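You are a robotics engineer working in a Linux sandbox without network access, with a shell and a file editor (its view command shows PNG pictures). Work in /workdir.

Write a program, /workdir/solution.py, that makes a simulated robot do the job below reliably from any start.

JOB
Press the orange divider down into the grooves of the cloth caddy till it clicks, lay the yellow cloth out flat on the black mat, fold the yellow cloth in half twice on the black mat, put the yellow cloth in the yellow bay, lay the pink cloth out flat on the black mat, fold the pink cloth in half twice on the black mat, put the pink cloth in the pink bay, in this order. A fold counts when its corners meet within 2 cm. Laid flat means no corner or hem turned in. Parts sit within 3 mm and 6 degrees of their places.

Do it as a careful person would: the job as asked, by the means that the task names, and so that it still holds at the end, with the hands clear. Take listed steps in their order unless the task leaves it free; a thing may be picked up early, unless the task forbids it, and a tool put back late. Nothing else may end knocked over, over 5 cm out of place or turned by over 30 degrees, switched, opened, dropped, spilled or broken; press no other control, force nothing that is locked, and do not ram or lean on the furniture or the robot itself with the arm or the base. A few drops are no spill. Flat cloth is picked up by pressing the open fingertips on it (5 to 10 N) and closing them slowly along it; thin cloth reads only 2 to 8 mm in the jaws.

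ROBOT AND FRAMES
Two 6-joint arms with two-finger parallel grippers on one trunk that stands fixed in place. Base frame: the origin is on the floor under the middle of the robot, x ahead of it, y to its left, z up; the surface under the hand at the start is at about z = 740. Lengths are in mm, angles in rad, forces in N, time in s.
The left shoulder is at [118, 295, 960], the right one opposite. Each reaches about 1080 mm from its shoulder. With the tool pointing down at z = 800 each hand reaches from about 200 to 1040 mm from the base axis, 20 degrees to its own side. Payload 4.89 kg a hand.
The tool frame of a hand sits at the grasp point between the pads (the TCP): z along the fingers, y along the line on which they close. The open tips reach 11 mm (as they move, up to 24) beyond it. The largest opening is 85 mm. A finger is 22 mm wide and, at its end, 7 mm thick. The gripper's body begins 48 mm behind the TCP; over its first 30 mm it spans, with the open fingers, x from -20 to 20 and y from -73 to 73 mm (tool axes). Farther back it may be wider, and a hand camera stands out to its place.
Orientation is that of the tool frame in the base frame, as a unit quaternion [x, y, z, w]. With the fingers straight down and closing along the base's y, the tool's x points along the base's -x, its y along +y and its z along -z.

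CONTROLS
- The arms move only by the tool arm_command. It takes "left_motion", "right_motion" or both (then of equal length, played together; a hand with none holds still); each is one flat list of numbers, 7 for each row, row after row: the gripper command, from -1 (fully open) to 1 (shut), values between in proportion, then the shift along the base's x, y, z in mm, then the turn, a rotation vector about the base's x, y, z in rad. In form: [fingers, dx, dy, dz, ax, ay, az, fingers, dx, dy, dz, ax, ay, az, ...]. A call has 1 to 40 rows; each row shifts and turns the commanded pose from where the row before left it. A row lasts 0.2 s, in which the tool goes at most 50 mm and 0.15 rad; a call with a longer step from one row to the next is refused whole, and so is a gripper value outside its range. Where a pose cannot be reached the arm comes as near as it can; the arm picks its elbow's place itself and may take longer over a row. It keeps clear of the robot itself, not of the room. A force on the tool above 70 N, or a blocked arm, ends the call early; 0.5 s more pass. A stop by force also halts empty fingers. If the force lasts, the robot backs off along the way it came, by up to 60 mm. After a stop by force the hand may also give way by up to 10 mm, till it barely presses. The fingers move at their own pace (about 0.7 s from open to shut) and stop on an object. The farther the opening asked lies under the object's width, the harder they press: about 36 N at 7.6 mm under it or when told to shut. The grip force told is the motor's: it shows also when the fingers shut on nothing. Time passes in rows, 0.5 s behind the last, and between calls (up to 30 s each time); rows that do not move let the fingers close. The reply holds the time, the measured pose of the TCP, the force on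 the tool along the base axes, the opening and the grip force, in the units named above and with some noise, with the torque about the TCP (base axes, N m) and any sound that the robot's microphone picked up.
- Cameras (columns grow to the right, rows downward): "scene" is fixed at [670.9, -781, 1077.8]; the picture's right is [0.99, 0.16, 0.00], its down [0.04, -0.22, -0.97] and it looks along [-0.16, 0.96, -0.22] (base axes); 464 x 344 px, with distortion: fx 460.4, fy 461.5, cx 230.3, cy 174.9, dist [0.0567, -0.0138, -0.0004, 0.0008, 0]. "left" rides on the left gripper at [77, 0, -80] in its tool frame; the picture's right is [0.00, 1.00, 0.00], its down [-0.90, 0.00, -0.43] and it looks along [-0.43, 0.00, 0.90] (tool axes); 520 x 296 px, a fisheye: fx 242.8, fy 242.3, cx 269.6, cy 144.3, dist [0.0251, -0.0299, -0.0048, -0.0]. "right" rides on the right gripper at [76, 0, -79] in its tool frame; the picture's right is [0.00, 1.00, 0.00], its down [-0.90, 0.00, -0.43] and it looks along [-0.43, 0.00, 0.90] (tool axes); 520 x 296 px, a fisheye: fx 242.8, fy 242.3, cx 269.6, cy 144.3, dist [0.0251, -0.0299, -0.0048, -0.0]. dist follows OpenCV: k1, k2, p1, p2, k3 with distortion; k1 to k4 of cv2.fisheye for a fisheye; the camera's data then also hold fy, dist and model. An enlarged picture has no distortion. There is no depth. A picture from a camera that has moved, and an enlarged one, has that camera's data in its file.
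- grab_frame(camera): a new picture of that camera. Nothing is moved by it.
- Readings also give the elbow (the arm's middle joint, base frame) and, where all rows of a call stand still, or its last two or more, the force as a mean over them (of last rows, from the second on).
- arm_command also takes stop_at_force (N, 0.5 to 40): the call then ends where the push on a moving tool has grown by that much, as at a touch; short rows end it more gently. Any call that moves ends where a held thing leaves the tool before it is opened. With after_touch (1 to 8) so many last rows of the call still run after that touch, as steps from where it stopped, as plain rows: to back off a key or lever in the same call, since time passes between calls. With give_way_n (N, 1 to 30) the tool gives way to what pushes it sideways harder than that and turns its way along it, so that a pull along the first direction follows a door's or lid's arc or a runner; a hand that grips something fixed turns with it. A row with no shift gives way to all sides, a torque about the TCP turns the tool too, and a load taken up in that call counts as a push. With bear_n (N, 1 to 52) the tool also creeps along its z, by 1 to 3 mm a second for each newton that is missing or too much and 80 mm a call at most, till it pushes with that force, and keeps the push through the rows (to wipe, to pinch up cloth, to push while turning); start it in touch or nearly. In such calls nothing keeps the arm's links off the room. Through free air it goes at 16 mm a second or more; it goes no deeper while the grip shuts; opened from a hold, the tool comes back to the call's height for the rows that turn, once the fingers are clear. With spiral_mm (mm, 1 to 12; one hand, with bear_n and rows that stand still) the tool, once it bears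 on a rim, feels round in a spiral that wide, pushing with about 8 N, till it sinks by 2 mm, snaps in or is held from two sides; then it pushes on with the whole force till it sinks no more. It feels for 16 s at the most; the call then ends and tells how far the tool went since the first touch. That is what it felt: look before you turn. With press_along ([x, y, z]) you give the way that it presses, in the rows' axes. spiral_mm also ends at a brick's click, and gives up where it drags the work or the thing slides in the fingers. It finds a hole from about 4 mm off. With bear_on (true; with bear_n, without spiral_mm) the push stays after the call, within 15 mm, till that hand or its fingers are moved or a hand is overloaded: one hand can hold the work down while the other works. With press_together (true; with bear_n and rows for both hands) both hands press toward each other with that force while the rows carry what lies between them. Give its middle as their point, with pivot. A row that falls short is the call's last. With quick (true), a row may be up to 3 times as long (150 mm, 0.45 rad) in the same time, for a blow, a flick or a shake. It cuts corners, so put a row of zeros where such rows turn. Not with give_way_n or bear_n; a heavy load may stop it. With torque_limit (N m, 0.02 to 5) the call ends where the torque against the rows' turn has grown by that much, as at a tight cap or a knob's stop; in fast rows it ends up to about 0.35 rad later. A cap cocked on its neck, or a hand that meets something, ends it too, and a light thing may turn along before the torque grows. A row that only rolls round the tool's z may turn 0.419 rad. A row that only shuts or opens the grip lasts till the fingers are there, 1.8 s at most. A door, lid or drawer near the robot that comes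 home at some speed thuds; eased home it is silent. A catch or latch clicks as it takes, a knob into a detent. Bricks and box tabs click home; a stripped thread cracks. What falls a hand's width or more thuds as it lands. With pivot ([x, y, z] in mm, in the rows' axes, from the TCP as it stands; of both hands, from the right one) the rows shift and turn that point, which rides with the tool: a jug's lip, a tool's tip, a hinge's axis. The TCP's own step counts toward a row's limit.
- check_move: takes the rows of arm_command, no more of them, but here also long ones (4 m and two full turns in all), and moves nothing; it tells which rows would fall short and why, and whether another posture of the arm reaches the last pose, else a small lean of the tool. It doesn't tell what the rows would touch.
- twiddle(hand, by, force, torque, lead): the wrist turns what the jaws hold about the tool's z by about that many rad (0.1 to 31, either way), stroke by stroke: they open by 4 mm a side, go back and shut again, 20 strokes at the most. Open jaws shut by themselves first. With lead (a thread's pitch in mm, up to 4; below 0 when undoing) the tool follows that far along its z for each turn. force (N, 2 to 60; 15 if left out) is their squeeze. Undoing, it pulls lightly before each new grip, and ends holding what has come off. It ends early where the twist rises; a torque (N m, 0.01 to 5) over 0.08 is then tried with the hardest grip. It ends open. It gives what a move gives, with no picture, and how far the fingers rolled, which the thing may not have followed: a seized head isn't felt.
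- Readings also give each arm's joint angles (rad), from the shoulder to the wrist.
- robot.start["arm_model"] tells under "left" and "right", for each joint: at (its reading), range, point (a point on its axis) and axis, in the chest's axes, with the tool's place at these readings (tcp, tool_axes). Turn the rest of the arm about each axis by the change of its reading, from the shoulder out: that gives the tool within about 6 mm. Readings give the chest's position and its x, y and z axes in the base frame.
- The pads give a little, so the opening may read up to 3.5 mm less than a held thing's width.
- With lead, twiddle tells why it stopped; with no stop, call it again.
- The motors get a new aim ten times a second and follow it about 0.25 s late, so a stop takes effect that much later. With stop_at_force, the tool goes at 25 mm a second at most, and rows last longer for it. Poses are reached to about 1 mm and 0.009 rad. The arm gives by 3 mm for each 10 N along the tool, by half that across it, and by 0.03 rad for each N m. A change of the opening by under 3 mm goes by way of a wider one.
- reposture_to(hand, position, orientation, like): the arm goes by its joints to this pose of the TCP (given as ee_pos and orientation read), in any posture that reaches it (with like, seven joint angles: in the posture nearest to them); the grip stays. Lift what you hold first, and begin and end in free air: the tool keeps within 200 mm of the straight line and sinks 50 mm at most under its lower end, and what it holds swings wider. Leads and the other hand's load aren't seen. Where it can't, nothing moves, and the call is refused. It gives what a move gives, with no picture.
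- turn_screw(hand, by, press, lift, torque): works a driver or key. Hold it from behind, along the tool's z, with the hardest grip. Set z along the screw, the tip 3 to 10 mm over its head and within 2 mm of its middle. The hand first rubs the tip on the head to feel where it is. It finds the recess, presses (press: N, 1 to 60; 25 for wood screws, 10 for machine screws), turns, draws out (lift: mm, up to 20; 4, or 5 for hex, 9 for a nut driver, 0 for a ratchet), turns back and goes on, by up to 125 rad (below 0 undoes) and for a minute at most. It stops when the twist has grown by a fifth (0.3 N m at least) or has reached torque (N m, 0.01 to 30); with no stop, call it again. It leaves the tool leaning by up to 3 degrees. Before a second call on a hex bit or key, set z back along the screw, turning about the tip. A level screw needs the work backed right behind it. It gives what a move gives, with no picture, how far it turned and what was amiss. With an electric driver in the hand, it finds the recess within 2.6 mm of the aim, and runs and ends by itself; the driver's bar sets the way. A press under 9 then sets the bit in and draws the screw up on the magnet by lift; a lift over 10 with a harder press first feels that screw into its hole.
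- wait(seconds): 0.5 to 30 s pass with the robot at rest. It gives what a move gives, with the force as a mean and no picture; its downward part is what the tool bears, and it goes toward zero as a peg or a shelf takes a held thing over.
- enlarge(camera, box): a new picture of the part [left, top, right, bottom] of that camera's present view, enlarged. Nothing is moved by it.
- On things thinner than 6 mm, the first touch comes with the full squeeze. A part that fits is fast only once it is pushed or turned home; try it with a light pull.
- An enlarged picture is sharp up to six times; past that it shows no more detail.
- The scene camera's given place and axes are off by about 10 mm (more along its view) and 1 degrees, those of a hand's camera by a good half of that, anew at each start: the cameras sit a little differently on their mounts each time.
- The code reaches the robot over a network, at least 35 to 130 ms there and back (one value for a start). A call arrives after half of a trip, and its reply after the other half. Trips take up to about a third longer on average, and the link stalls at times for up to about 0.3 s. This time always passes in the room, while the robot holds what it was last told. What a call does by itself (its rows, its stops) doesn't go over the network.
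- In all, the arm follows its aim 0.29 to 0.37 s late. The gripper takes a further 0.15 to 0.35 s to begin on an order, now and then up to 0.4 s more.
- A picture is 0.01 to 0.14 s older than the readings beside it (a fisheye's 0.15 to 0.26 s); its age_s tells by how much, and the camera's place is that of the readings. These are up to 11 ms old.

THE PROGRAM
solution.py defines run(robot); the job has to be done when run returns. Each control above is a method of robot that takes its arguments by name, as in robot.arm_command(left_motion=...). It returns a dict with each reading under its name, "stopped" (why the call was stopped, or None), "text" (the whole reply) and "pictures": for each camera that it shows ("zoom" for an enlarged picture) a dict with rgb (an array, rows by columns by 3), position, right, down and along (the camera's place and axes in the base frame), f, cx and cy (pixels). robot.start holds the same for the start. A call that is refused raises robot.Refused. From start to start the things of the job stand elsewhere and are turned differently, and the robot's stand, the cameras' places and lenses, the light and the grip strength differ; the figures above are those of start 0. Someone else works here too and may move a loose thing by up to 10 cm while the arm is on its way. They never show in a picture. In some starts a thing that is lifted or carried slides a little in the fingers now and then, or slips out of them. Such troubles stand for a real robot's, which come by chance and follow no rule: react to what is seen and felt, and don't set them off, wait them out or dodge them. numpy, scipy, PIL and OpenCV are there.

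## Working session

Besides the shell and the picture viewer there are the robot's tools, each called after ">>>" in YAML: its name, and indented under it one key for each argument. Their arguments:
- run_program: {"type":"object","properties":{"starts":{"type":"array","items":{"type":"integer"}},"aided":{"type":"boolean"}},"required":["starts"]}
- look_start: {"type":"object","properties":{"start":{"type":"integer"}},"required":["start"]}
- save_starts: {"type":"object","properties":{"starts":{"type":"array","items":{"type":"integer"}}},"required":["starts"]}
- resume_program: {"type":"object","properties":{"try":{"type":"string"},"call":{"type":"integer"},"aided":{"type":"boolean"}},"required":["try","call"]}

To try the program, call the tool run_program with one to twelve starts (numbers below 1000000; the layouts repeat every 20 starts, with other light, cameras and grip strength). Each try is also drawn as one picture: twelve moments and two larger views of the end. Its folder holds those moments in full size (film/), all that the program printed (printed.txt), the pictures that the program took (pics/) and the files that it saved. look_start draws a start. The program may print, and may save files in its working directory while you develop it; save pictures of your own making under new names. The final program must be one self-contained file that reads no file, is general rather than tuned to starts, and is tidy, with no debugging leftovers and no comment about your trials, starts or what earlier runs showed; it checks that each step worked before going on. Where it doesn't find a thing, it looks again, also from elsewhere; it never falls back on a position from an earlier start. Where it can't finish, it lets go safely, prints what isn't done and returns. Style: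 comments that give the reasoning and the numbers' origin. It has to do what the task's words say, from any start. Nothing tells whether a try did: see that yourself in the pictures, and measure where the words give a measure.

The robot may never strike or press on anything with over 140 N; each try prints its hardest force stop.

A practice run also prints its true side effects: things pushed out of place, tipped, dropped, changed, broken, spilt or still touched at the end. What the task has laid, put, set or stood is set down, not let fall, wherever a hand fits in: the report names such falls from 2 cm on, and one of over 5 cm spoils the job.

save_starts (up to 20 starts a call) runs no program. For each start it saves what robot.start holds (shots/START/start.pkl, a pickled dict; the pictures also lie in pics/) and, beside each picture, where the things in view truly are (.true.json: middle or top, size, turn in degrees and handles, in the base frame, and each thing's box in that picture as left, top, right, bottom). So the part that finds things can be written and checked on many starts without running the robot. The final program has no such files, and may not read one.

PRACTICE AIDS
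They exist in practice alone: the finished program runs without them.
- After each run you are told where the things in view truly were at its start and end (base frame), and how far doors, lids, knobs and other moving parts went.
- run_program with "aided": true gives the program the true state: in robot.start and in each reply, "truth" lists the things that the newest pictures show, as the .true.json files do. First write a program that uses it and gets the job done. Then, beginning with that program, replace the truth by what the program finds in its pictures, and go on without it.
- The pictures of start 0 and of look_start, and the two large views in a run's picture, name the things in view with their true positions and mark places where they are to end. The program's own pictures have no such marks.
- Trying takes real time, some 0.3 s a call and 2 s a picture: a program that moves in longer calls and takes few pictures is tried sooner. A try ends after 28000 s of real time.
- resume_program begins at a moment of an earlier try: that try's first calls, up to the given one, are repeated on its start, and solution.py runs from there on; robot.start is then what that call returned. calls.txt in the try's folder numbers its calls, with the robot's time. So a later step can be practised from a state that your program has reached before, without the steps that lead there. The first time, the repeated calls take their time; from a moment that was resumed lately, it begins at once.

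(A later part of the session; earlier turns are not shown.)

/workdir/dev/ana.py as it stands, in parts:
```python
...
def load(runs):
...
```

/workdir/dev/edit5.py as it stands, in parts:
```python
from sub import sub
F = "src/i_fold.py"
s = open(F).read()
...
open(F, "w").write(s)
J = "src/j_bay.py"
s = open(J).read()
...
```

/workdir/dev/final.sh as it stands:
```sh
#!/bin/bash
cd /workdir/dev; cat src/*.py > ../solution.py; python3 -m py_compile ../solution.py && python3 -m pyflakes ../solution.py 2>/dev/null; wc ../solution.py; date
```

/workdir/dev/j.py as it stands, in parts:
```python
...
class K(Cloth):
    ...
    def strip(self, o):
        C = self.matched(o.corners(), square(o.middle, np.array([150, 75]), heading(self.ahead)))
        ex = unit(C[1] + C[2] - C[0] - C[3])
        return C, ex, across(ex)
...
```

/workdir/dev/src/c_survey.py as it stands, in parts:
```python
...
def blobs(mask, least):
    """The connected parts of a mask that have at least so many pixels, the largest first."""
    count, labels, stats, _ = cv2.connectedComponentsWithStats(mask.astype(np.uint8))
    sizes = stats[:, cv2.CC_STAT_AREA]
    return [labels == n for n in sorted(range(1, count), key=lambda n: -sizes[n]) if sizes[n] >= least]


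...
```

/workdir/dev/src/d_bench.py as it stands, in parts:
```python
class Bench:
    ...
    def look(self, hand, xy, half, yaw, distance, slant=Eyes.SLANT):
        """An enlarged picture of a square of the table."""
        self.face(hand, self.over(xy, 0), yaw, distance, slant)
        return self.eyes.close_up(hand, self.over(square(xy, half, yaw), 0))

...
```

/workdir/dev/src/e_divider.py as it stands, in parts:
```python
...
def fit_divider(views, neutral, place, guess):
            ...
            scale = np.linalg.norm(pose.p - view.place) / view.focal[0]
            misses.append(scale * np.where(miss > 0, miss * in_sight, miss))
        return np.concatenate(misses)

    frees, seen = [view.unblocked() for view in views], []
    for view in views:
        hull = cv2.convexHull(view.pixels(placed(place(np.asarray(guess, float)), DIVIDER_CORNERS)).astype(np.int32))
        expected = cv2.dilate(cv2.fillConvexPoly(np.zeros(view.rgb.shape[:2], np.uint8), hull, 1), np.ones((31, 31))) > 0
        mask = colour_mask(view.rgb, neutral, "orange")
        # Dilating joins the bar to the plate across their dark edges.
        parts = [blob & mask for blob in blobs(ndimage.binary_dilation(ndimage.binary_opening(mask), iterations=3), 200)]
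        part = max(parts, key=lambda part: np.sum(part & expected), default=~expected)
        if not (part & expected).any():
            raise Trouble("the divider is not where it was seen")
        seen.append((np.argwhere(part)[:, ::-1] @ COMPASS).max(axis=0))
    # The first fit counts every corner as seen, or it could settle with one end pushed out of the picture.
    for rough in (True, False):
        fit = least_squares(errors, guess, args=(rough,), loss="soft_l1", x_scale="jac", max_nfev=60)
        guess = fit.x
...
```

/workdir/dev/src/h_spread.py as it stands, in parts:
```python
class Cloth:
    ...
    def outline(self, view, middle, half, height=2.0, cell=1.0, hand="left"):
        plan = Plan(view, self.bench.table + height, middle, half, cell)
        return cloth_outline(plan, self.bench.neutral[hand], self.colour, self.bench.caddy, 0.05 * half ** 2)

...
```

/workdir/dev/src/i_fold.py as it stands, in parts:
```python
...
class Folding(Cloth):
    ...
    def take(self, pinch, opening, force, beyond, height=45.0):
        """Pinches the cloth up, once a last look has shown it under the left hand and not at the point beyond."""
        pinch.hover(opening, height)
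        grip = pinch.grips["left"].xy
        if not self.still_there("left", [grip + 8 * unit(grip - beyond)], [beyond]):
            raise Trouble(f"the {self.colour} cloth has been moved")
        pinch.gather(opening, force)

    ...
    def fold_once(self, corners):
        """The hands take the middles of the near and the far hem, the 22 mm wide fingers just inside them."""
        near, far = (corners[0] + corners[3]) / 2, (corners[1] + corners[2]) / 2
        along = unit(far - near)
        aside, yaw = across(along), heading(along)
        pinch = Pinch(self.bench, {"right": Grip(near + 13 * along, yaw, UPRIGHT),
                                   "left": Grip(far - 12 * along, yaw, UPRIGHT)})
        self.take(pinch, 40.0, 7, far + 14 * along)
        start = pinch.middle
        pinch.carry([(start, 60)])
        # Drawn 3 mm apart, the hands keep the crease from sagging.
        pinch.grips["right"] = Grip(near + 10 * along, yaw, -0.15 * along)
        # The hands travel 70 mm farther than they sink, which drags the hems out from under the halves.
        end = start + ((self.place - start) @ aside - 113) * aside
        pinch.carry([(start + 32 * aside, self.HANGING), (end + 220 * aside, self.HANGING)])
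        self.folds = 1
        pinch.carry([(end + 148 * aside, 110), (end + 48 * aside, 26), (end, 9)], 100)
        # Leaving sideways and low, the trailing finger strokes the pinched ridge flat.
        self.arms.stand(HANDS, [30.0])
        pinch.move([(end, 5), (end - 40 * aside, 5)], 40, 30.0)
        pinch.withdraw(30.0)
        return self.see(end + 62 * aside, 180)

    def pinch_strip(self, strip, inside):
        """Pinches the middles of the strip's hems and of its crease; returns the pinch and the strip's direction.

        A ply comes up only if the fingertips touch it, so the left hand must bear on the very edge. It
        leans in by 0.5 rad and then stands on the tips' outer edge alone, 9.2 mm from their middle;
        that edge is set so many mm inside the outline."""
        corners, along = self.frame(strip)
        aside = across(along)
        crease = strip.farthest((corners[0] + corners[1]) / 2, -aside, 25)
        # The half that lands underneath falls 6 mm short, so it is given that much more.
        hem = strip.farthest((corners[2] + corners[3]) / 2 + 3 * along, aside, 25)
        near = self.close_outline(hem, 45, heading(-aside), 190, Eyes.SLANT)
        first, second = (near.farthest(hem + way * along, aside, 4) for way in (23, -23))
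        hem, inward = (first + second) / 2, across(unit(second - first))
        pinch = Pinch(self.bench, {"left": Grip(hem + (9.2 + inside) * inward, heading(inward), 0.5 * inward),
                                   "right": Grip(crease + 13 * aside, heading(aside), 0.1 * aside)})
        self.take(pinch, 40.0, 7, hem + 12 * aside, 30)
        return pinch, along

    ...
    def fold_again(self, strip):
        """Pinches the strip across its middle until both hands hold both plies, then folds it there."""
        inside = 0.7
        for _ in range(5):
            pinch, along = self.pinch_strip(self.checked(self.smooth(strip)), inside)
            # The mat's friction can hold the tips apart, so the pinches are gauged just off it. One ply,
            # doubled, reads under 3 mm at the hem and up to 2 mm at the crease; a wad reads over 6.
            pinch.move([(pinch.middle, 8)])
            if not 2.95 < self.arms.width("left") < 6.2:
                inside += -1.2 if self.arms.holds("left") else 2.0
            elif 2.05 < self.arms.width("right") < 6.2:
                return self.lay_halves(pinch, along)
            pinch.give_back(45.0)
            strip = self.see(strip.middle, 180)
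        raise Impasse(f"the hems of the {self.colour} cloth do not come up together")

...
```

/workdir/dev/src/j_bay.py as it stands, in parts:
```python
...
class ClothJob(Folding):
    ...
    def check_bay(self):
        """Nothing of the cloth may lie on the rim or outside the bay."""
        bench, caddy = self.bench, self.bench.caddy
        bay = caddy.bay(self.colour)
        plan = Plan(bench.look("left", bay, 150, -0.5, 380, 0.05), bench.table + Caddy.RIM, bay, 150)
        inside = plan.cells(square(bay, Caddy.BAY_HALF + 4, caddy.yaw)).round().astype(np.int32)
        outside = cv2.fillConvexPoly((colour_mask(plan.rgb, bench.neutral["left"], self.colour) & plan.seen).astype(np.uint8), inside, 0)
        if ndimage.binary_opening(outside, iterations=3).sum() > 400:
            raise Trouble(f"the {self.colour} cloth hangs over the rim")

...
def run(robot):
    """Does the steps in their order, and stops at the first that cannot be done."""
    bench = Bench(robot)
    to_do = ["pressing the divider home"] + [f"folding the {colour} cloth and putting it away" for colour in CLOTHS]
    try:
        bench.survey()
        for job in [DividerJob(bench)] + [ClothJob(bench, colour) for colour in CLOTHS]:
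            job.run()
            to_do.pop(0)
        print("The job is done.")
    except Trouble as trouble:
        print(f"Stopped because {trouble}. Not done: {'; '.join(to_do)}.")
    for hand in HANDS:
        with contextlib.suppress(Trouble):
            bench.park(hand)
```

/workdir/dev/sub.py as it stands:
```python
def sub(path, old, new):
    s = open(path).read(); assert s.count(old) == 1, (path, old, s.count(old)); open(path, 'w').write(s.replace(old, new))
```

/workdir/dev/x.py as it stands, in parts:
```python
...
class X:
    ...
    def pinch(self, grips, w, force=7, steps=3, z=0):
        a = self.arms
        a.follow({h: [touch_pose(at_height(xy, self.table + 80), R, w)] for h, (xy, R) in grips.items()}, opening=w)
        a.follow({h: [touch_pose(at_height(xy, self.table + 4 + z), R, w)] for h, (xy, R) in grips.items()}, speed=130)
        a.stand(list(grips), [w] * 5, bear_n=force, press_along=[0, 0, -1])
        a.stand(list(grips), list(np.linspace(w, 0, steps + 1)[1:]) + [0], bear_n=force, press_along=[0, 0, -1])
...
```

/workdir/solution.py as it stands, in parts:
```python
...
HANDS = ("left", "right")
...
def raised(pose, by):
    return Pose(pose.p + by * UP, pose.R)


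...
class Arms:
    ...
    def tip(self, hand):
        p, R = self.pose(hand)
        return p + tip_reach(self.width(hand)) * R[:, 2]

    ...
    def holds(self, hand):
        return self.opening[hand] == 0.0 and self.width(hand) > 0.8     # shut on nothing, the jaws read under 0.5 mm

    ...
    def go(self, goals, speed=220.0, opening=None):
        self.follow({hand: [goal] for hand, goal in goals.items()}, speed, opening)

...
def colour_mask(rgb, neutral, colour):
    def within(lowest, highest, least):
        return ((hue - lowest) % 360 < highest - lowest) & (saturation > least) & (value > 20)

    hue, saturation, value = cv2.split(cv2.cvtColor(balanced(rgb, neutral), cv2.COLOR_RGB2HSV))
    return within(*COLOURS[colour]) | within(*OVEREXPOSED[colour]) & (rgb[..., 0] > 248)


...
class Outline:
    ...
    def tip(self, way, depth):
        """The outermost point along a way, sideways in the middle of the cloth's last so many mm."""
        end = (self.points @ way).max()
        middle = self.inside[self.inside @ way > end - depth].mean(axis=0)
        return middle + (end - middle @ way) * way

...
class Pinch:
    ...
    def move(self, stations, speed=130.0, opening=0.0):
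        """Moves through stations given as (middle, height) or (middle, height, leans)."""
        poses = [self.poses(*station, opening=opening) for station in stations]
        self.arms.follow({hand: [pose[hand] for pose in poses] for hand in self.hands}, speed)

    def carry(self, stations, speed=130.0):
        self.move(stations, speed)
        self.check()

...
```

```bash
cd /workdir/dev; ./final.sh; python3 ana.py 055 all f1:B f2:ABCc bay:c
```

```text
 1454  8687 74168 ../solution.py
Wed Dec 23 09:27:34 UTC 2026
580 A-0.6B7C7cy 3.6/4.4 up/3.6/4.4 3.9 fan 10 f2=15 bay=16
580 A0.7B5C9cp 3.3/3.7 up/3.3/3.7 5.0 fan 13 f2=12 bay=9
581 A0.7B7C9cy 4.0/4.4 up/3.8/3.7 4.7 fan 8 f2=16 bay=16
581 A-0.6B5C7cp 5.9/6.1 up/4.2/6.1 7.4 7.6 fan 19 0 f2=19 sq=9 bay=11
582 A-0.6B5C9cy 3.7/6.0 up/3.7/5.8 6.6 fan 14 f2=14 bay=14
582 A0.7B7C7cp 5.6/5.0 up/5.1/5.0 7.2 fan 18 f2=17 bay=13
583 A0.7B7C7cy 4.2/3.2 up/4.2/3.2 4.1 fan 18 f2=18 bay=11
583 A-0.6B5C9cp 4.6/4.8 up/4.6/4.5 4.8 fan 15 f2=15 bay=7
584 A0.7B5C9cy 3.6/3.5 up/3.3/3.5 4.5 fan 9 f2=16 bay=17
584 A-0.6B7C7cp 2.6/3.2 up/2.6/2.5 1.3/3.2 up/1.3/2.7 3.7/2.9 up/3.7/2.9 5.9 fan 9 f2=14 bay=8
585 A0.7B5C7cy 3.6/3.4 up/3.6/3.4 4.7 fan 17 f2=17 bay=14
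585 A-0.6B7C9cp 4.0/5.2 up/3.7/4.8 5.4 fan 9 f2=15 bay=9
586 A-0.6B5C7cy 4.3/4.3 up/4.3/3.8 4.4 fan 18 f2=17 bay=13
586 A0.7B7C9cp 2.7/3.2 up/2.7/3.2 3.7/3.2 up/3.7/3.2 4.9 fan 11 f2=16 bay=14
587 A-0.6B7C7cy 3.9/5.4 up/3.9/5.4 6.2 fan 18 f2=17 bay=18
587 A0.7B5C9cp 3.6/4.0 up/3.6/4.0 6.3 fan 14 f2=14 bay=10
588 A-0.6B7C9cy 3.0/3.3 up/3.0/3.3 5.0 fan 10 f2=18 bay=8
588 A0.7B5C7cp 3.3/4.2 up/3.3/4.2 6.4 fan 7 f2=14 bay=8
589 A0.7B7C9cy 4.1/5.2 up/4.1/4.7 6.1 fan 7 f2=15 bay=15
589 A-0.6B5C7cp 4.1/4.0 up/4.1/4.0 6.6 fan 10 f2=15 bay=12
590 A-0.6B5C9cy 4.6/5.0 up/4.6/4.8 4.7 fan 10 f2=18 bay=9
590 A0.7B7C7cp 3.6/3.6 up/3.6/3.6 5.5 fan 17 f2=16 bay=8
591 A0.7B5C7cy 4.2/3.1 up/4.2/3.1 6.0 5.9 fan 22 14 f2=20 sq=14 bay=11
591 A-0.6B7C9cp 3.7/2.8 up/3.7/2.8 4.6 fan 11 f2=16 bay=6
f1 B5 12 [-3.   7.   2.5 -3.   2.   1.5] 
f1 B7 12 [-2.5  7.   3.  -2.   2.   1. ] 
f2 A-0.6 12 [-3.1  8.   1.   2.2  0.1  2.5  2.8 -6.2  4.  -2.1 -1.6  6. ] S 16.0 [17, 17, 18, 18, 19]
f2 A0.7 12 [-3.4  7.5  1.   2.2  0.4  3.   3.4 -6.5  4.  -2.4 -0.9  6. ] S 15.8 [16, 17, 17, 18, 20]
f2 B5 12 [-3.4  7.2  1.   2.2  0.2  3.   3.2 -6.5  4.  -2.1 -1.   6. ] S 15.9 [17, 17, 18, 19, 20]
f2 B7 12 [-3.1  7.8  1.   2.4  0.2  3.   2.6 -6.4  4.  -2.2 -1.5  6. ] S 15.9 [16, 17, 17, 18, 18]
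f2 C7 12 [-3.5  7.8  1.   2.4  0.4  3.   3.  -6.5  4.  -2.2 -1.5  6. ] S 16.5 [17, 17, 18, 19, 20]
f2 C9 12 [-3.1  7.2  1.   2.2  0.2  3.   2.9 -6.1  4.  -2.1 -0.9  6. ] S 15.3 [16, 16, 16, 18, 18]
f2 cp 12 [-3.9  7.4  1.   2.2  0.2  3.   2.9 -5.9  4.  -2.1 -1.1  6. ] S 15.2 [16, 16, 16, 17, 19]
f2 cy 12 [-3.   7.8  1.   2.4  0.2  3.   3.  -7.6  4.  -2.2 -1.5  6. ] S 16.6 [17, 18, 18, 18, 20]
bay cp 12 [ 1.6  1.7  3.5  0.  -0.8  4.  -2.2 -3.   6.5 -0.9  2.4  8. ] S 9.6 [10, 11, 12, 13, 14]
bay cy 12 [ 1.1  5.6  1.  -0.7 -2.1  3.5 -2.3 -3.6  7.   0.8  2.   8. ] S 13.5 [15, 16, 16, 17, 18]
```

```bash
cd /workdir/dev; python3 - <<'E'
from ana import *
rows=load(['055'])
for b in '57':
    print(b,[ (r['f1']-r['opened'])[:,1].astype(int).tolist() for r in rows if r['V']['B']==b])
E
for b in 5 7; do for d in ../runs/055_*; do awk -v b="B$b" '/^VARIANT/{on=($0~b)} on && /TRUE/{t=$0} on && /^RESULT f1/{match(t,/top [0-9]+/); printf "%s ", substr(t,RSTART+4,3)}' $d/log.txt; done; echo; done; awk 'length>130' ../solution.py | wc -l; awk 'length>122' ../solution.py | wc -l
```

```text
5 [[-1, 0, -2, -4], [-7, -5, 0, 0], [-2, -2, -26, -28], [0, 0, 0, -1], [0, 0, 0, -1], [-2, 0, -1, -4], [0, 0, 0, -2], [-11, 0, 0, -4], [-1, 0, 0, -2], [-2, 0, 0, -5], [-2, 0, 0, -4], [0, 2, -36, -37]]
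7 [[-1, 0, -1, -2], [0, 0, 0, 0], [-3, 0, 0, -2], [-4, 0, 0, 0], [-2, 0, 1, 0], [0, 0, 0, 0], [-1, 0, 0, -2], [-1, 0, 0, -1], [0, 0, -2, -3], [0, 0, 0, 0], [-2, 0, -2, -5], [0, 0, -1, -5]]
753 753 753 753 752 752 753 754 753 753 753 754 
752 753 753 753 755 753 753 752 752 752 753 753 
1
4
```

```bash
cd /workdir/dev; python3 - <<'E'
from sub import sub
sub('src/i_fold.py','pinch.move([(end, 5), (end - 40 * aside, 5)], 40, 30.0)','pinch.move([(end, 7), (end - 40 * aside, 7)], 40, 30.0)')
sub('src/i_fold.py','# Leaving sideways and low, the trailing finger strokes the pinched ridge flat.','# Leaving sideways, the trailing finger strokes the pinched ridge flat; under 7 mm it would drag the strip.')
sub('src/i_fold.py','self.take(pinch, 40.0, 7, hem + 12 * aside, 30)','self.take(pinch, 40.0, 8, hem + 12 * aside, 30)')
sub('src/i_fold.py','        inside = 0.7\n','        inside = 0.7        # about the error of the close-up, so that the tips do not miss the lower hem\n')
sub('src/j_bay.py','''        outside = cv2.fillConvexPoly((colour_mask(plan.rgb, bench.neutral["left"], self.colour) & plan.seen).astype(np.uint8), inside, 0)
''','''        cloth = colour_mask(plan.rgb, bench.neutral["left"], self.colour) & plan.seen
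        outside = cv2.fillConvexPoly(cloth.astype(np.uint8), inside, 0)
''')
sub('src/j_bay.py','    except Trouble as trouble:\n        print','    except (Trouble, robot.Refused) as trouble:\n        print')
E
./final.sh; awk 'length>120 {print FILENAME":"FNR": "$0}' src/*.py; sed -n '/def fold_again/,/^    def see_stack/p' src/i_fold.py; sed -n '/^class ClothJob/,/def put_away/p' src/j_bay.py; grep -niE "start [0-9]|run [0-9]|trial|truth|debug|open\(|pickle|experiment" ../solution.py
```

```text
 1455  8714 74318 ../solution.py
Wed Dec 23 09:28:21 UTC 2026
src/c_survey.py:94:     """Where the caddy stands. Its axis points from the pink bay to the yellow one; the grooves lie across its middle."""
src/d_bench.py:69:         mat = max(whole, key=lambda box: box.half.prod())._replace(middle=np.mean([box.middle for box in whole], axis=0))
src/e_divider.py:53:         expected = cv2.dilate(cv2.fillConvexPoly(np.zeros(view.rgb.shape[:2], np.uint8), hull, 1), np.ones((31, 31))) > 0
src/e_divider.py:56:         parts = [blob & mask for blob in blobs(ndimage.binary_dilation(ndimage.binary_opening(mask), iterations=3), 200)]
src/h_spread.py:31:             found = self.outline(self.bench.look("left", near, half, 0.0, 160 + 1.4 * half, 0.15), near, half + 30, height)
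src/j_bay.py:34:         pinch.carry([(pinch.middle - back * out, height) for back, height in ((11, 54), (45, 125), (107, 199), (125, 219))])
src/j_bay.py:76:         arms.go({hand: raised(arms.aim[hand], max(0.0, self.bench.table + 130 - arms.tip(hand)[2])) for hand in HANDS}, 100)
    def fold_again(self, strip):
        """Pinches the strip across its middle until both hands hold both plies, then folds it there."""
        inside = 0.7        # about the error of the close-up, so that the tips do not miss the lower hem
        for _ in range(5):
            pinch, along = self.pinch_strip(self.checked(self.smooth(strip)), inside)
            # The mat's friction can hold the tips apart, so the pinches are gauged just off it. One ply,
            # doubled, reads under 3 mm at the hem and up to 2 mm at the crease; a wad reads over 6.
            pinch.move([(pinch.middle, 8)])
            if not 2.95 < self.arms.width("left") < 6.2:
                inside += -1.2 if self.arms.holds("left") else 2.0
            elif 2.05 < self.arms.width("right") < 6.2:
                return self.lay_halves(pinch, along)
            pinch.give_back(45.0)
            strip = self.see(strip.middle, 180)
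        raise Impasse(f"the hems of the {self.colour} cloth do not come up together")

    def see_stack(self, packet):
class ClothJob(Folding):
    """Takes one cloth from its heap to its bay."""

    MOST_FAN = 20.0         # from the task's words; the close-up measures it to about 1 mm

    def fold(self):
        """Takes up the work where it was left off; returns the packet's corners."""
        outline = self.see(half=190.0)
        if self.folds == 0:
            outline = self.checked(self.fold_once(self.spread(outline)))
        if self.folds == 1:
            outline = self.fold_again(outline)
        self.checked(outline)
        self.bench.find_bay_again(self.colour)
        self.bench.park("right")
        stack = self.see_stack(outline)
        if stack.fan > self.MOST_FAN - 1:
            stack = self.see_stack(self.checked(self.square_up(stack)))
        if not self.neat or stack.fan > self.MOST_FAN + 1:
            print(f"The corners of the {self.colour} cloth may lie over 2 cm apart.")
        return stack

    def put_away(self, stack):
```

```bash
cd /workdir/dev; python3 - <<'E'
from sub import sub
sub('src/c_survey.py','"""Where the caddy stands. Its axis points from the pink bay to the yellow one; the grooves lie across its middle."""','"""Where the caddy stands. Its axis points from the pink bay to the yellow one, across the grooves."""')
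sub('src/d_bench.py','''        mat = max(whole, key=lambda box: box.half.prod())._replace(middle=np.mean([box.middle for box in whole], axis=0))
''','''        largest = max(whole, key=lambda box: box.half.prod())
        mat = largest._replace(middle=np.mean([box.middle for box in whole], axis=0))
''')
sub('src/e_divider.py','''        expected = cv2.dilate(cv2.fillConvexPoly(np.zeros(view.rgb.shape[:2], np.uint8), hull, 1), np.ones((31, 31))) > 0
        mask = colour_mask(view.rgb, neutral, "orange")
''','''        mask = colour_mask(view.rgb, neutral, "orange")
        expected = cv2.dilate(cv2.fillConvexPoly(np.zeros(mask.shape, np.uint8), hull, 1), np.ones((31, 31))) > 0
''')
sub('src/e_divider.py','''        parts = [blob & mask for blob in blobs(ndimage.binary_dilation(ndimage.binary_opening(mask), iterations=3), 200)]
''','''        joined = ndimage.binary_dilation(ndimage.binary_opening(mask), iterations=3)
        parts = [blob & mask for blob in blobs(joined, 200)]
''')
sub('src/h_spread.py','''            found = self.outline(self.bench.look("left", near, half, 0.0, 160 + 1.4 * half, 0.15), near, half + 30, height)
''','''            view = self.bench.look("left", near, half, 0.0, 160 + 1.4 * half, 0.15)
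            found = self.outline(view, near, half + 30, height)
''')
sub('src/j_bay.py','''        pinch.carry([(pinch.middle - back * out, height) for back, height in ((11, 54), (45, 125), (107, 199), (125, 219))])
''','''        arc = ((11, 54), (45, 125), (107, 199), (125, 219))
        pinch.carry([(pinch.middle - back * out, height) for back, height in arc])
''')
sub('src/j_bay.py','''        arms.go({hand: raised(arms.aim[hand], max(0.0, self.bench.table + 130 - arms.tip(hand)[2])) for hand in HANDS}, 100)
''','''        clear = self.bench.table + 130
        arms.go({hand: raised(arms.aim[hand], max(0.0, clear - arms.tip(hand)[2])) for hand in HANDS}, 100)
''')
sub('src/i_fold.py','''                inside += -1.2 if self.arms.holds("left") else 2.0
''','''                # Holding the upper ply alone, the tips stood too far in; holding nothing, beside the cloth.
                inside += -1.2 if self.arms.holds("left") else 2.0
''')
E
./final.sh; python3 - <<'E'
import ast,builtins,re
s=open('/workdir/solution.py').read(); t=ast.parse(s)
defs=[n.name for n in ast.walk(t) if isinstance(n,(ast.FunctionDef,ast.ClassDef))]
print('unused:',[d for d in set(defs) if len(re.findall(r'\b'+d+r'\b',s))<2], [c for c in set(re.findall(r'\b[A-Z][A-Z_]{2,}\b',s)) if len(re.findall(r'\b'+c+r'\b',s))<2])
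E
```

```text
 1461  8743 74518 ../solution.py
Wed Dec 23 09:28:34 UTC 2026
unused: [] ['CC_STAT_AREA', 'RETR_EXTERNAL', 'MORPH_ELLIPSE', 'CHAIN_APPROX_NONE', 'MORPH_OPEN', 'MORPH_CLOSE']
```

>>> run_program:
  starts: [608,609,610,611,612,613,614,615,616,617,618,619]

```text
start 608: the program ran to its end; ended at 655 s after 413 calls; force stops 0; side effects: none; picture: runs/056_start608/film.png
truly, at the start (base frame, mm): handled divider middle [648.0, -204.0, 788.0], turned -6.0 degrees; yellow cloth middle [630.0, 671.0, 755.0], its own corners [[554.0, 775.0, 747.0], [554.0, 568.0, 744.0], [705.0, 582.0, 741.0], [712.0, 776.0, 741.0]], 36% lying open; yellow bay top [828.0, 0.0, 744.0], turned 90.0 degrees; pink cloth middle [831.0, 671.0, 754.0], its own corners [[723.0, 769.0, 743.0], [744.0, 578.0, 741.0], [887.0, 573.0, 741.0], [900.0, 764.0, 741.0]], 37% lying open; pink bay top [632.0, 0.0, 744.0], turned 90.0 degrees; cloth caddy middle [730.0, 0.0, 760.0], turned -90.0 degrees; divider stand middle [648.0, -204.0, 751.0], turned -6.0 degrees
truly, at the end (base frame, mm): handled divider middle [730.0, 0.0, 789.0], turned 90.0 degrees; yellow cloth middle [829.0, -9.0, 749.0], its own corners [[756.0, -77.0, 747.0], [748.0, -72.0, 745.0], [749.0, -71.0, 749.0], [753.0, -78.0, 751.0]], 27% lying open; black mat top [730.0, 330.0, 740.0], turned 90.0 degrees; yellow bay top [828.0, 0.0, 744.0], turned 90.0 degrees; pink cloth middle [633.0, -10.0, 748.0], its own corners [[707.0, -87.0, 745.0], [706.0, -82.0, 747.0], [703.0, -76.0, 751.0], [706.0, -77.0, 752.0]], 27% lying open; pink bay top [632.0, 0.0, 744.0], turned 90.0 degrees; silicone spacer middle [380.0, -305.0, 749.0], turned -90.0 degrees; silicone spacer middle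 [392.0, -355.0, 749.0], turned -90.0 degrees; carriage plate middle [540.0, -370.0, 762.0], turned -90.0 degrees; carriage rest middle [540.0, -370.0, 747.0], turned -90.0 degrees; silicone spacer middle [380.0, -405.0, 749.0], turned -90.0 degrees; divider stand middle [648.0, -204.0, 751.0], turned -6.0 degrees; silicone spacer middle [392.0, -455.0, 749.0], turned -90.0 degrees; belt clamp middle [380.0, -530.0, 749.0], turned -96.0 degrees; cloth caddy middle [730.0, 0.0, 760.0], turned -90.0 degrees
The job is done.

start 609: the program ran to its end; ended at 648 s after 411 calls; force stops 0; side effects: none; picture: runs/056_start609/film.png
truly, at the start (base frame, mm): handled divider middle [644.0, -168.0, 788.0], turned -18.0 degrees; yellow cloth middle [630.0, 671.0, 755.0], its own corners [[554.0, 775.0, 747.0], [554.0, 568.0, 744.0], [705.0, 582.0, 741.0], [712.0, 776.0, 741.0]], 36% lying open; black mat top [730.0, 330.0, 740.0], turned 90.0 degrees; yellow bay top [828.0, 0.0, 744.0], turned 90.0 degrees; pink cloth middle [831.0, 671.0, 754.0], its own corners [[723.0, 769.0, 743.0], [744.0, 578.0, 741.0], [887.0, 573.0, 741.0], [900.0, 764.0, 741.0]], 37% lying open; pink bay top [632.0, 0.0, 744.0], turned 90.0 degrees; cloth caddy middle [730.0, 0.0, 760.0], turned -90.0 degrees; divider stand middle [644.0, -168.0, 751.0], turned -18.0 degrees
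truly, at the end (base frame, mm): handled divider middle [730.0, 0.0, 789.0], turned 90.0 degrees; yellow cloth middle [823.0, -1.0, 751.0], its own corners [[759.0, -77.0, 745.0], [750.0, -69.0, 745.0], [749.0, -67.0, 747.0], [753.0, -77.0, 749.0]], 26% lying open; black mat top [730.0, 330.0, 740.0], turned 90.0 degrees; yellow bay top [828.0, 1.0, 744.0], turned 90.0 degrees; pink cloth middle [636.0, -5.0, 748.0], its own corners [[708.0, -81.0, 745.0], [705.0, -80.0, 747.0], [700.0, -78.0, 749.0], [707.0, -75.0, 749.0]], 26% lying open; pink bay top [632.0, 0.0, 744.0], turned 90.0 degrees; silicone spacer middle [380.0, -305.0, 749.0], turned -90.0 degrees; silicone spacer middle [392.0, -355.0, 749.0], turned -90.0 degrees; carriage plate middle [540.0, -370.0, 762.0], turned -90.0 degrees; carriage rest middle [540.0, -370.0, 747.0], turned -90.0 degrees; silicone spacer middle [380.0, -405.0, 749.0], turned -90.0 degrees; divider stand middle [644.0, -168.0, 751.0], turned -18.0 degrees; silicone spacer middle [392.0, -455.0, 749.0], turned -90.0 degrees; belt clamp middle [380.0, -530.0, 749.0], turned -96.0 degrees; cloth caddy middle [730.0, 0.0, 760.0], turned -90.0 degrees
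The job is done.

start 610: the program ran to its end; ended at 641 s after 428 calls; force stops 0; side effects: none; picture: runs/056_start610/film.png
truly, at the start (base frame, mm): handled divider middle [707.0, -206.0, 788.0], turned -4.0 degrees; yellow cloth middle [630.0, 671.0, 755.0], its own corners [[554.0, 775.0, 747.0], [554.0, 568.0, 744.0], [705.0, 582.0, 741.0], [712.0, 776.0, 741.0]], 36% lying open; black mat top [730.0, 330.0, 740.0], turned 90.0 degrees; yellow bay top [828.0, 0.0, 744.0], turned 90.0 degrees; pink cloth middle [831.0, 671.0, 754.0], its own corners [[723.0, 769.0, 743.0], [744.0, 578.0, 741.0], [887.0, 573.0, 741.0], [900.0, 764.0, 741.0]], 37% lying open; pink bay top [632.0, 0.0, 744.0], turned 90.0 degrees; cloth caddy middle [730.0, 0.0, 760.0], turned -90.0 degrees; divider stand middle [707.0, -206.0, 751.0], turned -4.0 degrees
truly, at the end (base frame, mm): handled divider middle [730.0, 0.0, 789.0], turned 90.0 degrees; yellow cloth middle [823.0, 13.0, 757.0], its own corners [[959.0, 86.0, 764.0], [765.0, -75.0, 745.0], [744.0, -74.0, 746.0], [744.0, -82.0, 746.0]], 30% lying open; black mat top [730.0, 330.0, 740.0], turned 90.0 degrees; yellow bay top [828.0, 0.0, 744.0], turned 90.0 degrees; pink cloth middle [634.0, -10.0, 759.0], its own corners [[551.0, 121.0, 766.0], [719.0, -57.0, 745.0], [719.0, -91.0, 745.0], [728.0, -81.0, 747.0]], 28% lying open; pink bay top [632.0, 0.0, 744.0], turned 90.0 degrees; silicone spacer middle [380.0, -305.0, 749.0], turned -90.0 degrees; silicone spacer middle [392.0, -355.0, 749.0], turned -90.0 degrees; carriage plate middle [540.0, -370.0, 762.0], turned -90.0 degrees; carriage rest middle [540.0, -370.0, 747.0], turned -90.0 degrees; silicone spacer middle [380.0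, -405.0, 749.0], turned -90.0 degrees; silicone spacer middle [392.0, -455.0, 749.0], turned -90.0 degrees; divider stand middle [707.0, -206.0, 751.0], turned -4.0 degrees; belt clamp middle [380.0, -530.0, 749.0], turned -96.0 degrees; cloth caddy middle [730.0, 0.0, 760.0], turned -90.0 degrees
Stopped because the pink cloth hangs over the rim. Not done: folding the pink cloth and putting it away.

start 611: the program ran to its end; ended at 721 s after 489 calls; force stops 0; side effects: none; picture: runs/056_start611/film.png
truly, at the start (base frame, mm): handled divider middle [750.0, -177.0, 788.0], turned -26.0 degrees; yellow cloth middle [630.0, 671.0, 755.0], its own corners [[554.0, 775.0, 747.0], [554.0, 568.0, 744.0], [705.0, 582.0, 741.0], [712.0, 776.0, 741.0]], 36% lying open; black mat top [730.0, 330.0, 740.0], turned 90.0 degrees; yellow bay top [828.0, 0.0, 744.0], turned 90.0 degrees; pink cloth middle [831.0, 671.0, 754.0], its own corners [[723.0, 769.0, 743.0], [744.0, 578.0, 741.0], [887.0, 573.0, 741.0], [900.0, 764.0, 741.0]], 37% lying open; pink bay top [632.0, 0.0, 744.0], turned 90.0 degrees; cloth caddy middle [730.0, 0.0, 760.0], turned -90.0 degrees
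truly, at the end (base frame, mm): handled divider middle [732.0, 1.0, 789.0], turned 90.0 degrees; yellow cloth middle [825.0, 0.0, 749.0], its own corners [[752.0, -75.0, 748.0], [753.0, -69.0, 748.0], [753.0, -68.0, 753.0], [755.0, -74.0, 752.0]], 26% lying open; black mat top [730.0, 330.0, 740.0], turned 90.0 degrees; yellow bay top [830.0, 1.0, 744.0], turned 90.0 degrees; pink cloth middle [635.0, -4.0, 748.0], its own corners [[712.0, -78.0, 745.0], [707.0, -79.0, 747.0], [703.0, -73.0, 751.0], [707.0, -71.0, 752.0]], 26% lying open; pink bay top [634.0, 1.0, 744.0], turned 90.0 degrees; silicone spacer middle [380.0, -305.0, 749.0], turned -90.0 degrees; silicone spacer middle [392.0, -355.0, 749.0], turned -90.0 degrees; carriage plate middle [540.0, -370.0, 762.0], turned -90.0 degrees; carriage rest middle [540.0, -370.0, 747.0], turned -90.0 degrees; silicone spacer middle [380.0, -405.0, 749.0], turned -90.0 degrees; silicone spacer middle [392.0, -455.0, 749.0], turned -90.0 degrees; divider stand middle [750.0, -176.0, 751.0], turned -26.0 degrees; belt clamp middle [380.0, -530.0, 749.0], turned -96.0 degrees; cloth caddy middle [732.0, 1.0, 760.0], turned -90.0 degrees
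The job is done.

start 612: the program ran to its end; ended at 702 s after 459 calls; force stops 0; side effects: none; picture: runs/056_start612/film.png
truly, at the start (base frame, mm): handled divider middle [706.0, -152.0, 788.0], turned 15.0 degrees; yellow cloth middle [630.0, 671.0, 755.0], its own corners [[554.0, 775.0, 747.0], [554.0, 568.0, 744.0], [705.0, 582.0, 741.0], [712.0, 776.0, 741.0]], 36% lying open; black mat top [730.0, 330.0, 740.0], turned 90.0 degrees; yellow bay top [828.0, 0.0, 744.0], turned 90.0 degrees; pink cloth middle [831.0, 671.0, 754.0], its own corners [[723.0, 769.0, 743.0], [744.0, 578.0, 741.0], [887.0, 573.0, 741.0], [900.0, 764.0, 741.0]], 37% lying open; pink bay top [632.0, 0.0, 744.0], turned 90.0 degrees; cloth caddy middle [730.0, 0.0, 760.0], turned -90.0 degrees; divider stand middle [706.0, -152.0, 751.0], turned 15.0 degrees
truly, at the end (base frame, mm): handled divider middle [732.0, 0.0, 789.0], turned 90.0 degrees; yellow cloth middle [821.0, -2.0, 748.0], its own corners [[760.0, -82.0, 745.0], [749.0, -77.0, 746.0], [750.0, -69.0, 749.0], [757.0, -79.0, 753.0]], 27% lying open; black mat top [730.0, 330.0, 740.0], turned 90.0 degrees; yellow bay top [830.0, 0.0, 744.0], turned 90.0 degrees; pink cloth middle [630.0, -8.0, 748.0], its own corners [[706.0, -68.0, 746.0], [710.0, -71.0, 748.0], [708.0, -72.0, 750.0], [710.0, -71.0, 751.0]], 27% lying open; pink bay top [634.0, 0.0, 744.0], turned 90.0 degrees; silicone spacer middle [380.0, -305.0, 749.0], turned -90.0 degrees; silicone spacer middle [392.0, -355.0, 749.0], turned -90.0 degrees; carriage plate middle [540.0, -370.0, 762.0], turned -90.0 degrees; carriage rest middle [540.0, -370.0, 747.0], turned -90.0 degrees; silicone spacer middle [380.0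, -405.0, 749.0], turned -90.0 degrees; silicone spacer middle [392.0, -455.0, 749.0], turned -90.0 degrees; divider stand middle [706.0, -152.0, 751.0], turned 15.0 degrees; belt clamp middle [380.0, -530.0, 749.0], turned -96.0 degrees; cloth caddy middle [732.0, 0.0, 760.0], turned -90.0 degrees
The corners of the yellow cloth may lie over 2 cm apart.
The job is done.

start 613: the program ran to its end; ended at 822 s after 552 calls; force stops 0; side effects: none; picture: runs/056_start613/film.png
truly, at the start (base frame, mm): handled divider middle [592.0, -173.0, 788.0], turned 20.0 degrees; yellow cloth middle [630.0, 671.0, 755.0], its own corners [[554.0, 775.0, 747.0], [554.0, 568.0, 744.0], [705.0, 582.0, 741.0], [712.0, 776.0, 741.0]], 36% lying open; black mat top [730.0, 330.0, 740.0], turned 90.0 degrees; yellow bay top [828.0, 0.0, 744.0], turned 90.0 degrees; pink cloth middle [831.0, 671.0, 754.0], its own corners [[723.0, 769.0, 743.0], [744.0, 578.0, 741.0], [887.0, 573.0, 741.0], [900.0, 764.0, 741.0]], 37% lying open; pink bay top [632.0, 0.0, 744.0], turned 90.0 degrees; cloth caddy middle [730.0, 0.0, 760.0], turned -90.0 degrees; divider stand middle [592.0, -173.0, 751.0], turned 20.0 degrees
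truly, at the end (base frame, mm): handled divider middle [731.0, 0.0, 789.0], turned 90.0 degrees; yellow cloth middle [824.0, -4.0, 748.0], its own corners [[762.0, -87.0, 749.0], [752.0, -78.0, 745.0], [751.0, -71.0, 746.0], [757.0, -78.0, 751.0]], 27% lying open; black mat top [730.0, 330.0, 740.0], turned 90.0 degrees; yellow bay top [829.0, 0.0, 744.0], turned 90.0 degrees; pink cloth middle [634.0, -12.0, 749.0], its own corners [[707.0, -85.0, 745.0], [709.0, -84.0, 746.0], [698.0, -85.0, 751.0], [707.0, -80.0, 753.0]], 27% lying open; pink bay top [633.0, 0.0, 744.0], turned 90.0 degrees; silicone spacer middle [380.0, -305.0, 749.0], turned -90.0 degrees; silicone spacer middle [392.0, -355.0, 749.0], turned -90.0 degrees; divider stand middle [592.0, -173.0, 751.0], turned 20.0 degrees; carriage plate middle [540.0, -370.0, 762.0], turned -90.0 degrees; carriage rest middle [540.0, -370.0, 747.0], turned -90.0 degrees; silicone spacer middle [380.0, -405.0, 749.0], turned -90.0 degrees; silicone spacer middle [392.0, -455.0, 749.0], turned -90.0 degrees; belt clamp middle [380.0, -530.0, 749.0], turned -96.0 degrees; cloth caddy middle [731.0, 0.0, 760.0], turned -90.0 degrees
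The corners of the yellow cloth may lie over 2 cm apart.
The job is done.

start 614: the program ran to its end; ended at 668 s after 449 calls; force stops 0; side effects: none; picture: runs/056_start614/film.png
truly, at the start (base frame, mm): handled divider middle [554.0, -165.0, 788.0], turned -15.0 degrees; yellow cloth middle [630.0, 671.0, 755.0], its own corners [[554.0, 775.0, 747.0], [554.0, 568.0, 744.0], [705.0, 582.0, 741.0], [712.0, 776.0, 741.0]], 36% lying open; black mat top [730.0, 330.0, 740.0], turned 90.0 degrees; yellow bay top [828.0, 0.0, 744.0], turned 90.0 degrees; pink cloth middle [831.0, 671.0, 754.0], its own corners [[723.0, 769.0, 743.0], [744.0, 578.0, 741.0], [887.0, 573.0, 741.0], [900.0, 764.0, 741.0]], 37% lying open; pink bay top [632.0, 0.0, 744.0], turned 90.0 degrees; divider stand middle [554.0, -165.0, 751.0], turned -15.0 degrees; cloth caddy middle [730.0, 0.0, 760.0], turned -90.0 degrees
truly, at the end (base frame, mm): handled divider middle [729.0, 0.0, 789.0], turned 91.0 degrees; yellow cloth middle [830.0, -11.0, 748.0], its own corners [[752.0, -81.0, 745.0], [747.0, -70.0, 747.0], [746.0, -66.0, 751.0], [749.0, -72.0, 752.0]], 27% lying open; black mat top [730.0, 330.0, 740.0], turned 90.0 degrees; yellow bay top [827.0, 1.0, 744.0], turned 90.0 degrees; pink cloth middle [633.0, -7.0, 748.0], its own corners [[709.0, -74.0, 750.0], [705.0, -76.0, 749.0], [704.0, -76.0, 751.0], [708.0, -73.0, 751.0]], 27% lying open; pink bay top [631.0, 0.0, 744.0], turned 90.0 degrees; silicone spacer middle [380.0, -305.0, 749.0], turned -90.0 degrees; divider stand middle [554.0, -166.0, 751.0], turned -15.0 degrees; silicone spacer middle [392.0, -355.0, 749.0], turned -90.0 degrees; carriage plate middle [540.0, -370.0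, 762.0], turned -90.0 degrees; carriage rest middle [540.0, -370.0, 747.0], turned -90.0 degrees; silicone spacer middle [380.0, -405.0, 749.0], turned -90.0 degrees; silicone spacer middle [392.0, -455.0, 749.0], turned -90.0 degrees; belt clamp middle [380.0, -530.0, 749.0], turned -96.0 degrees; cloth caddy middle [729.0, 0.0, 760.0], turned -90.0 degrees
The job is done.

start 615: the program ran to its end; ended at 734 s after 480 calls; force stops 0; side effects: none; picture: runs/056_start615/film.png
truly, at the start (base frame, mm): handled divider middle [690.0, -170.0, 788.0], turned 8.0 degrees; yellow cloth middle [630.0, 671.0, 755.0], its own corners [[554.0, 775.0, 747.0], [554.0, 568.0, 744.0], [705.0, 582.0, 741.0], [712.0, 776.0, 741.0]], 36% lying open; black mat top [730.0, 330.0, 740.0], turned 90.0 degrees; yellow bay top [828.0, 0.0, 744.0], turned 90.0 degrees; pink cloth middle [831.0, 671.0, 754.0], its own corners [[723.0, 769.0, 743.0], [744.0, 578.0, 741.0], [887.0, 573.0, 741.0], [900.0, 764.0, 741.0]], 37% lying open; pink bay top [632.0, 0.0, 744.0], turned 90.0 degrees; cloth caddy middle [730.0, 0.0, 760.0], turned -90.0 degrees; divider stand middle [690.0, -170.0, 751.0], turned 8.0 degrees
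truly, at the end (base frame, mm): handled divider middle [731.0, 0.0, 789.0], turned 90.0 degrees; yellow cloth middle [827.0, 0.0, 749.0], its own corners [[760.0, -79.0, 745.0], [754.0, -73.0, 745.0], [753.0, -63.0, 749.0], [759.0, -76.0, 753.0]], 27% lying open; black mat top [730.0, 330.0, 740.0], turned 90.0 degrees; yellow bay top [829.0, 0.0, 744.0], turned 90.0 degrees; pink cloth middle [635.0, -9.0, 748.0], its own corners [[711.0, -86.0, 745.0], [703.0, -87.0, 747.0], [697.0, -84.0, 750.0], [703.0, -80.0, 751.0]], 27% lying open; pink bay top [633.0, 0.0, 744.0], turned 90.0 degrees; silicone spacer middle [380.0, -305.0, 749.0], turned -90.0 degrees; silicone spacer middle [392.0, -355.0, 749.0], turned -90.0 degrees; carriage plate middle [540.0, -370.0, 762.0], turned -90.0 degrees; carriage rest middle [540.0, -370.0, 747.0], turned -90.0 degrees; silicone spacer middle [380.0, -405.0, 749.0], turned -90.0 degrees; silicone spacer middle [392.0, -455.0, 749.0], turned -90.0 degrees; divider stand middle [690.0, -169.0, 751.0], turned 8.0 degrees; belt clamp middle [380.0, -530.0, 749.0], turned -96.0 degrees; cloth caddy middle [731.0, 0.0, 760.0], turned -90.0 degrees
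The corners of the yellow cloth may lie over 2 cm apart.
The job is done.

start 616: the program ran to its end; ended at 633 s after 406 calls; force stops 0; side effects: none; picture: runs/056_start616/film.png
truly, at the start (base frame, mm): handled divider middle [670.0, -160.0, 788.0], turned -8.0 degrees; yellow cloth middle [630.0, 671.0, 755.0], its own corners [[554.0, 775.0, 747.0], [554.0, 568.0, 744.0], [705.0, 582.0, 741.0], [712.0, 776.0, 741.0]], 36% lying open; black mat top [730.0, 330.0, 740.0], turned 90.0 degrees; yellow bay top [828.0, 0.0, 744.0], turned 90.0 degrees; pink cloth middle [831.0, 671.0, 754.0], its own corners [[723.0, 769.0, 743.0], [744.0, 578.0, 741.0], [887.0, 573.0, 741.0], [900.0, 764.0, 741.0]], 37% lying open; pink bay top [632.0, 0.0, 744.0], turned 90.0 degrees; cloth caddy middle [730.0, 0.0, 760.0], turned -90.0 degrees; divider stand middle [670.0, -160.0, 751.0], turned -8.0 degrees
truly, at the end (base frame, mm): handled divider middle [732.0, 1.0, 789.0], turned 90.0 degrees; yellow cloth middle [822.0, -6.0, 749.0], its own corners [[741.0, -71.0, 747.0], [743.0, -71.0, 749.0], [743.0, -64.0, 749.0], [749.0, -74.0, 754.0]], 26% lying open; black mat top [730.0, 330.0, 740.0], turned 90.0 degrees; yellow bay top [830.0, 1.0, 744.0], turned 90.0 degrees; pink cloth middle [631.0, -13.0, 750.0], its own corners [[716.0, -73.0, 748.0], [713.0, -77.0, 748.0], [706.0, -76.0, 751.0], [708.0, -73.0, 753.0]], 27% lying open; pink bay top [634.0, 1.0, 744.0], turned 90.0 degrees; silicone spacer middle [380.0, -305.0, 749.0], turned -90.0 degrees; silicone spacer middle [392.0, -355.0, 749.0], turned -90.0 degrees; carriage plate middle [540.0, -370.0, 762.0], turned -90.0 degrees; carriage rest middle [540.0, -370.0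, 747.0], turned -90.0 degrees; silicone spacer middle [380.0, -405.0, 749.0], turned -90.0 degrees; divider stand middle [670.0, -160.0, 751.0], turned -8.0 degrees; silicone spacer middle [392.0, -455.0, 749.0], turned -90.0 degrees; belt clamp middle [380.0, -530.0, 749.0], turned -96.0 degrees; cloth caddy middle [732.0, 1.0, 760.0], turned -90.0 degrees
The job is done.

start 617: the program ran to its end; ended at 726 s after 456 calls; force stops 0; side effects: none; picture: runs/056_start617/film.png
truly, at the start (base frame, mm): handled divider middle [704.0, -155.0, 788.0], turned 13.0 degrees; yellow cloth middle [630.0, 671.0, 755.0], its own corners [[554.0, 775.0, 747.0], [554.0, 568.0, 744.0], [705.0, 582.0, 741.0], [712.0, 776.0, 741.0]], 36% lying open; black mat top [730.0, 330.0, 740.0], turned 90.0 degrees; yellow bay top [828.0, 0.0, 744.0], turned 90.0 degrees; pink cloth middle [831.0, 671.0, 754.0], its own corners [[723.0, 769.0, 743.0], [744.0, 578.0, 741.0], [887.0, 573.0, 741.0], [900.0, 764.0, 741.0]], 37% lying open; pink bay top [632.0, 0.0, 744.0], turned 90.0 degrees; cloth caddy middle [730.0, 0.0, 760.0], turned -90.0 degrees; divider stand middle [704.0, -155.0, 751.0], turned 13.0 degrees
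truly, at the end (base frame, mm): handled divider middle [730.0, -1.0, 789.0], turned 90.0 degrees; yellow cloth middle [818.0, -8.0, 749.0], its own corners [[744.0, -85.0, 745.0], [746.0, -79.0, 750.0], [749.0, -76.0, 755.0], [752.0, -81.0, 756.0]], 26% lying open; black mat top [730.0, 330.0, 740.0], turned 90.0 degrees; yellow bay top [828.0, -1.0, 744.0], turned 90.0 degrees; pink cloth middle [631.0, -10.0, 748.0], its own corners [[711.0, -77.0, 749.0], [706.0, -81.0, 748.0], [704.0, -75.0, 751.0], [708.0, -74.0, 752.0]], 27% lying open; pink bay top [632.0, -1.0, 744.0], turned 90.0 degrees; silicone spacer middle [380.0, -305.0, 749.0], turned -90.0 degrees; silicone spacer middle [392.0, -355.0, 749.0], turned -90.0 degrees; carriage plate middle [540.0, -370.0, 762.0], turned -90.0 degrees; silicone spacer middle [380.0, -405.0, 749.0], turned -90.0 degrees; silicone spacer middle [392.0, -455.0, 749.0], turned -90.0 degrees; divider stand middle [705.0, -155.0, 751.0], turned 13.0 degrees; belt clamp middle [380.0, -530.0, 749.0], turned -96.0 degrees; cloth caddy middle [730.0, -1.0, 760.0], turned -90.0 degrees
The job is done.

start 618: the program ran to its end; ended at 653 s after 437 calls; force stops 0; side effects: none; picture: runs/056_start618/film.png
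truly, at the start (base frame, mm): handled divider middle [755.0, -167.0, 788.0], turned 2.0 degrees; yellow cloth middle [630.0, 671.0, 755.0], its own corners [[554.0, 775.0, 747.0], [554.0, 568.0, 744.0], [705.0, 582.0, 741.0], [712.0, 776.0, 741.0]], 36% lying open; black mat top [730.0, 330.0, 740.0], turned 90.0 degrees; yellow bay top [828.0, 0.0, 744.0], turned 90.0 degrees; pink cloth middle [831.0, 671.0, 754.0], its own corners [[723.0, 769.0, 743.0], [744.0, 578.0, 741.0], [887.0, 573.0, 741.0], [900.0, 764.0, 741.0]], 37% lying open; pink bay top [632.0, 0.0, 744.0], turned 90.0 degrees; cloth caddy middle [730.0, 0.0, 760.0], turned -90.0 degrees; divider stand middle [755.0, -167.0, 751.0], turned 2.0 degrees; silicone spacer middle [380.0, -305.0, 749.0], turned -90.0 degrees; carriage plate middle [540.0, -370.0, 762.0], turned -90.0 degrees
truly, at the end (base frame, mm): handled divider middle [733.0, 0.0, 789.0], turned 90.0 degrees; yellow cloth middle [828.0, 2.0, 748.0], its own corners [[758.0, -72.0, 748.0], [756.0, -68.0, 748.0], [756.0, -67.0, 752.0], [757.0, -72.0, 754.0]], 27% lying open; black mat top [730.0, 330.0, 740.0], turned 90.0 degrees; yellow bay top [831.0, 0.0, 744.0], turned 90.0 degrees; pink cloth middle [637.0, -10.0, 749.0], its own corners [[716.0, -67.0, 747.0], [712.0, -79.0, 746.0], [702.0, -82.0, 748.0], [709.0, -80.0, 753.0]], 27% lying open; pink bay top [635.0, 0.0, 744.0], turned 90.0 degrees; silicone spacer middle [380.0, -305.0, 749.0], turned -90.0 degrees; silicone spacer middle [392.0, -355.0, 749.0], turned -90.0 degrees; carriage plate middle [540.0, -370.0, 762.0], turned -90.0 degrees; carriage rest middle [540.0, -370.0, 747.0], turned -90.0 degrees; silicone spacer middle [380.0, -405.0, 749.0], turned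 -90.0 degrees; silicone spacer middle [392.0, -455.0, 749.0], turned -90.0 degrees; divider stand middle [755.0, -166.0, 751.0], turned 3.0 degrees; belt clamp middle [380.0, -530.0, 749.0], turned -96.0 degrees; cloth caddy middle [733.0, 0.0, 760.0], turned -90.0 degrees
The job is done.

start 619: the program ran to its end; ended at 717 s after 462 calls; force stops 0; side effects: none; picture: runs/056_start619/film.png
truly, at the start (base frame, mm): handled divider middle [669.0, -146.0, 788.0], turned -7.0 degrees; yellow cloth middle [630.0, 671.0, 755.0], its own corners [[554.0, 775.0, 747.0], [554.0, 568.0, 744.0], [705.0, 582.0, 741.0], [712.0, 776.0, 741.0]], 36% lying open; black mat top [730.0, 330.0, 740.0], turned 90.0 degrees; yellow bay top [828.0, 0.0, 744.0], turned 90.0 degrees; pink cloth middle [831.0, 671.0, 754.0], its own corners [[723.0, 769.0, 743.0], [744.0, 578.0, 741.0], [887.0, 573.0, 741.0], [900.0, 764.0, 741.0]], 37% lying open; pink bay top [632.0, 0.0, 744.0], turned 90.0 degrees; cloth caddy middle [730.0, 0.0, 760.0], turned -90.0 degrees; divider stand middle [669.0, -146.0, 751.0], turned -7.0 degrees
truly, at the end (base frame, mm): handled divider middle [732.0, 0.0, 789.0], turned 90.0 degrees; yellow cloth middle [828.0, -3.0, 749.0], its own corners [[757.0, -65.0, 749.0], [750.0, -66.0, 747.0], [750.0, -63.0, 750.0], [753.0, -74.0, 751.0]], 26% lying open; black mat top [730.0, 330.0, 740.0], turned 90.0 degrees; yellow bay top [830.0, 0.0, 744.0], turned 90.0 degrees; pink cloth middle [638.0, -6.0, 748.0], its own corners [[711.0, -81.0, 749.0], [704.0, -83.0, 747.0], [701.0, -80.0, 750.0], [705.0, -77.0, 750.0]], 27% lying open; pink bay top [634.0, 0.0, 744.0], turned 90.0 degrees; silicone spacer middle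 [380.0, -305.0, 749.0], turned -90.0 degrees; silicone spacer middle [392.0, -355.0, 749.0], turned -90.0 degrees; carriage plate middle [540.0, -370.0, 762.0], turned -90.0 degrees; silicone spacer middle [380.0, -405.0, 749.0], turned -90.0 degrees; divider stand middle [669.0, -146.0, 751.0], turned -7.0 degrees; silicone spacer middle [392.0, -455.0, 749.0], turned -90.0 degrees; belt clamp middle [380.0, -530.0, 749.0], turned -96.0 degrees; cloth caddy middle [732.0, 0.0, 760.0], turned -90.0 degrees
The job is done.
```

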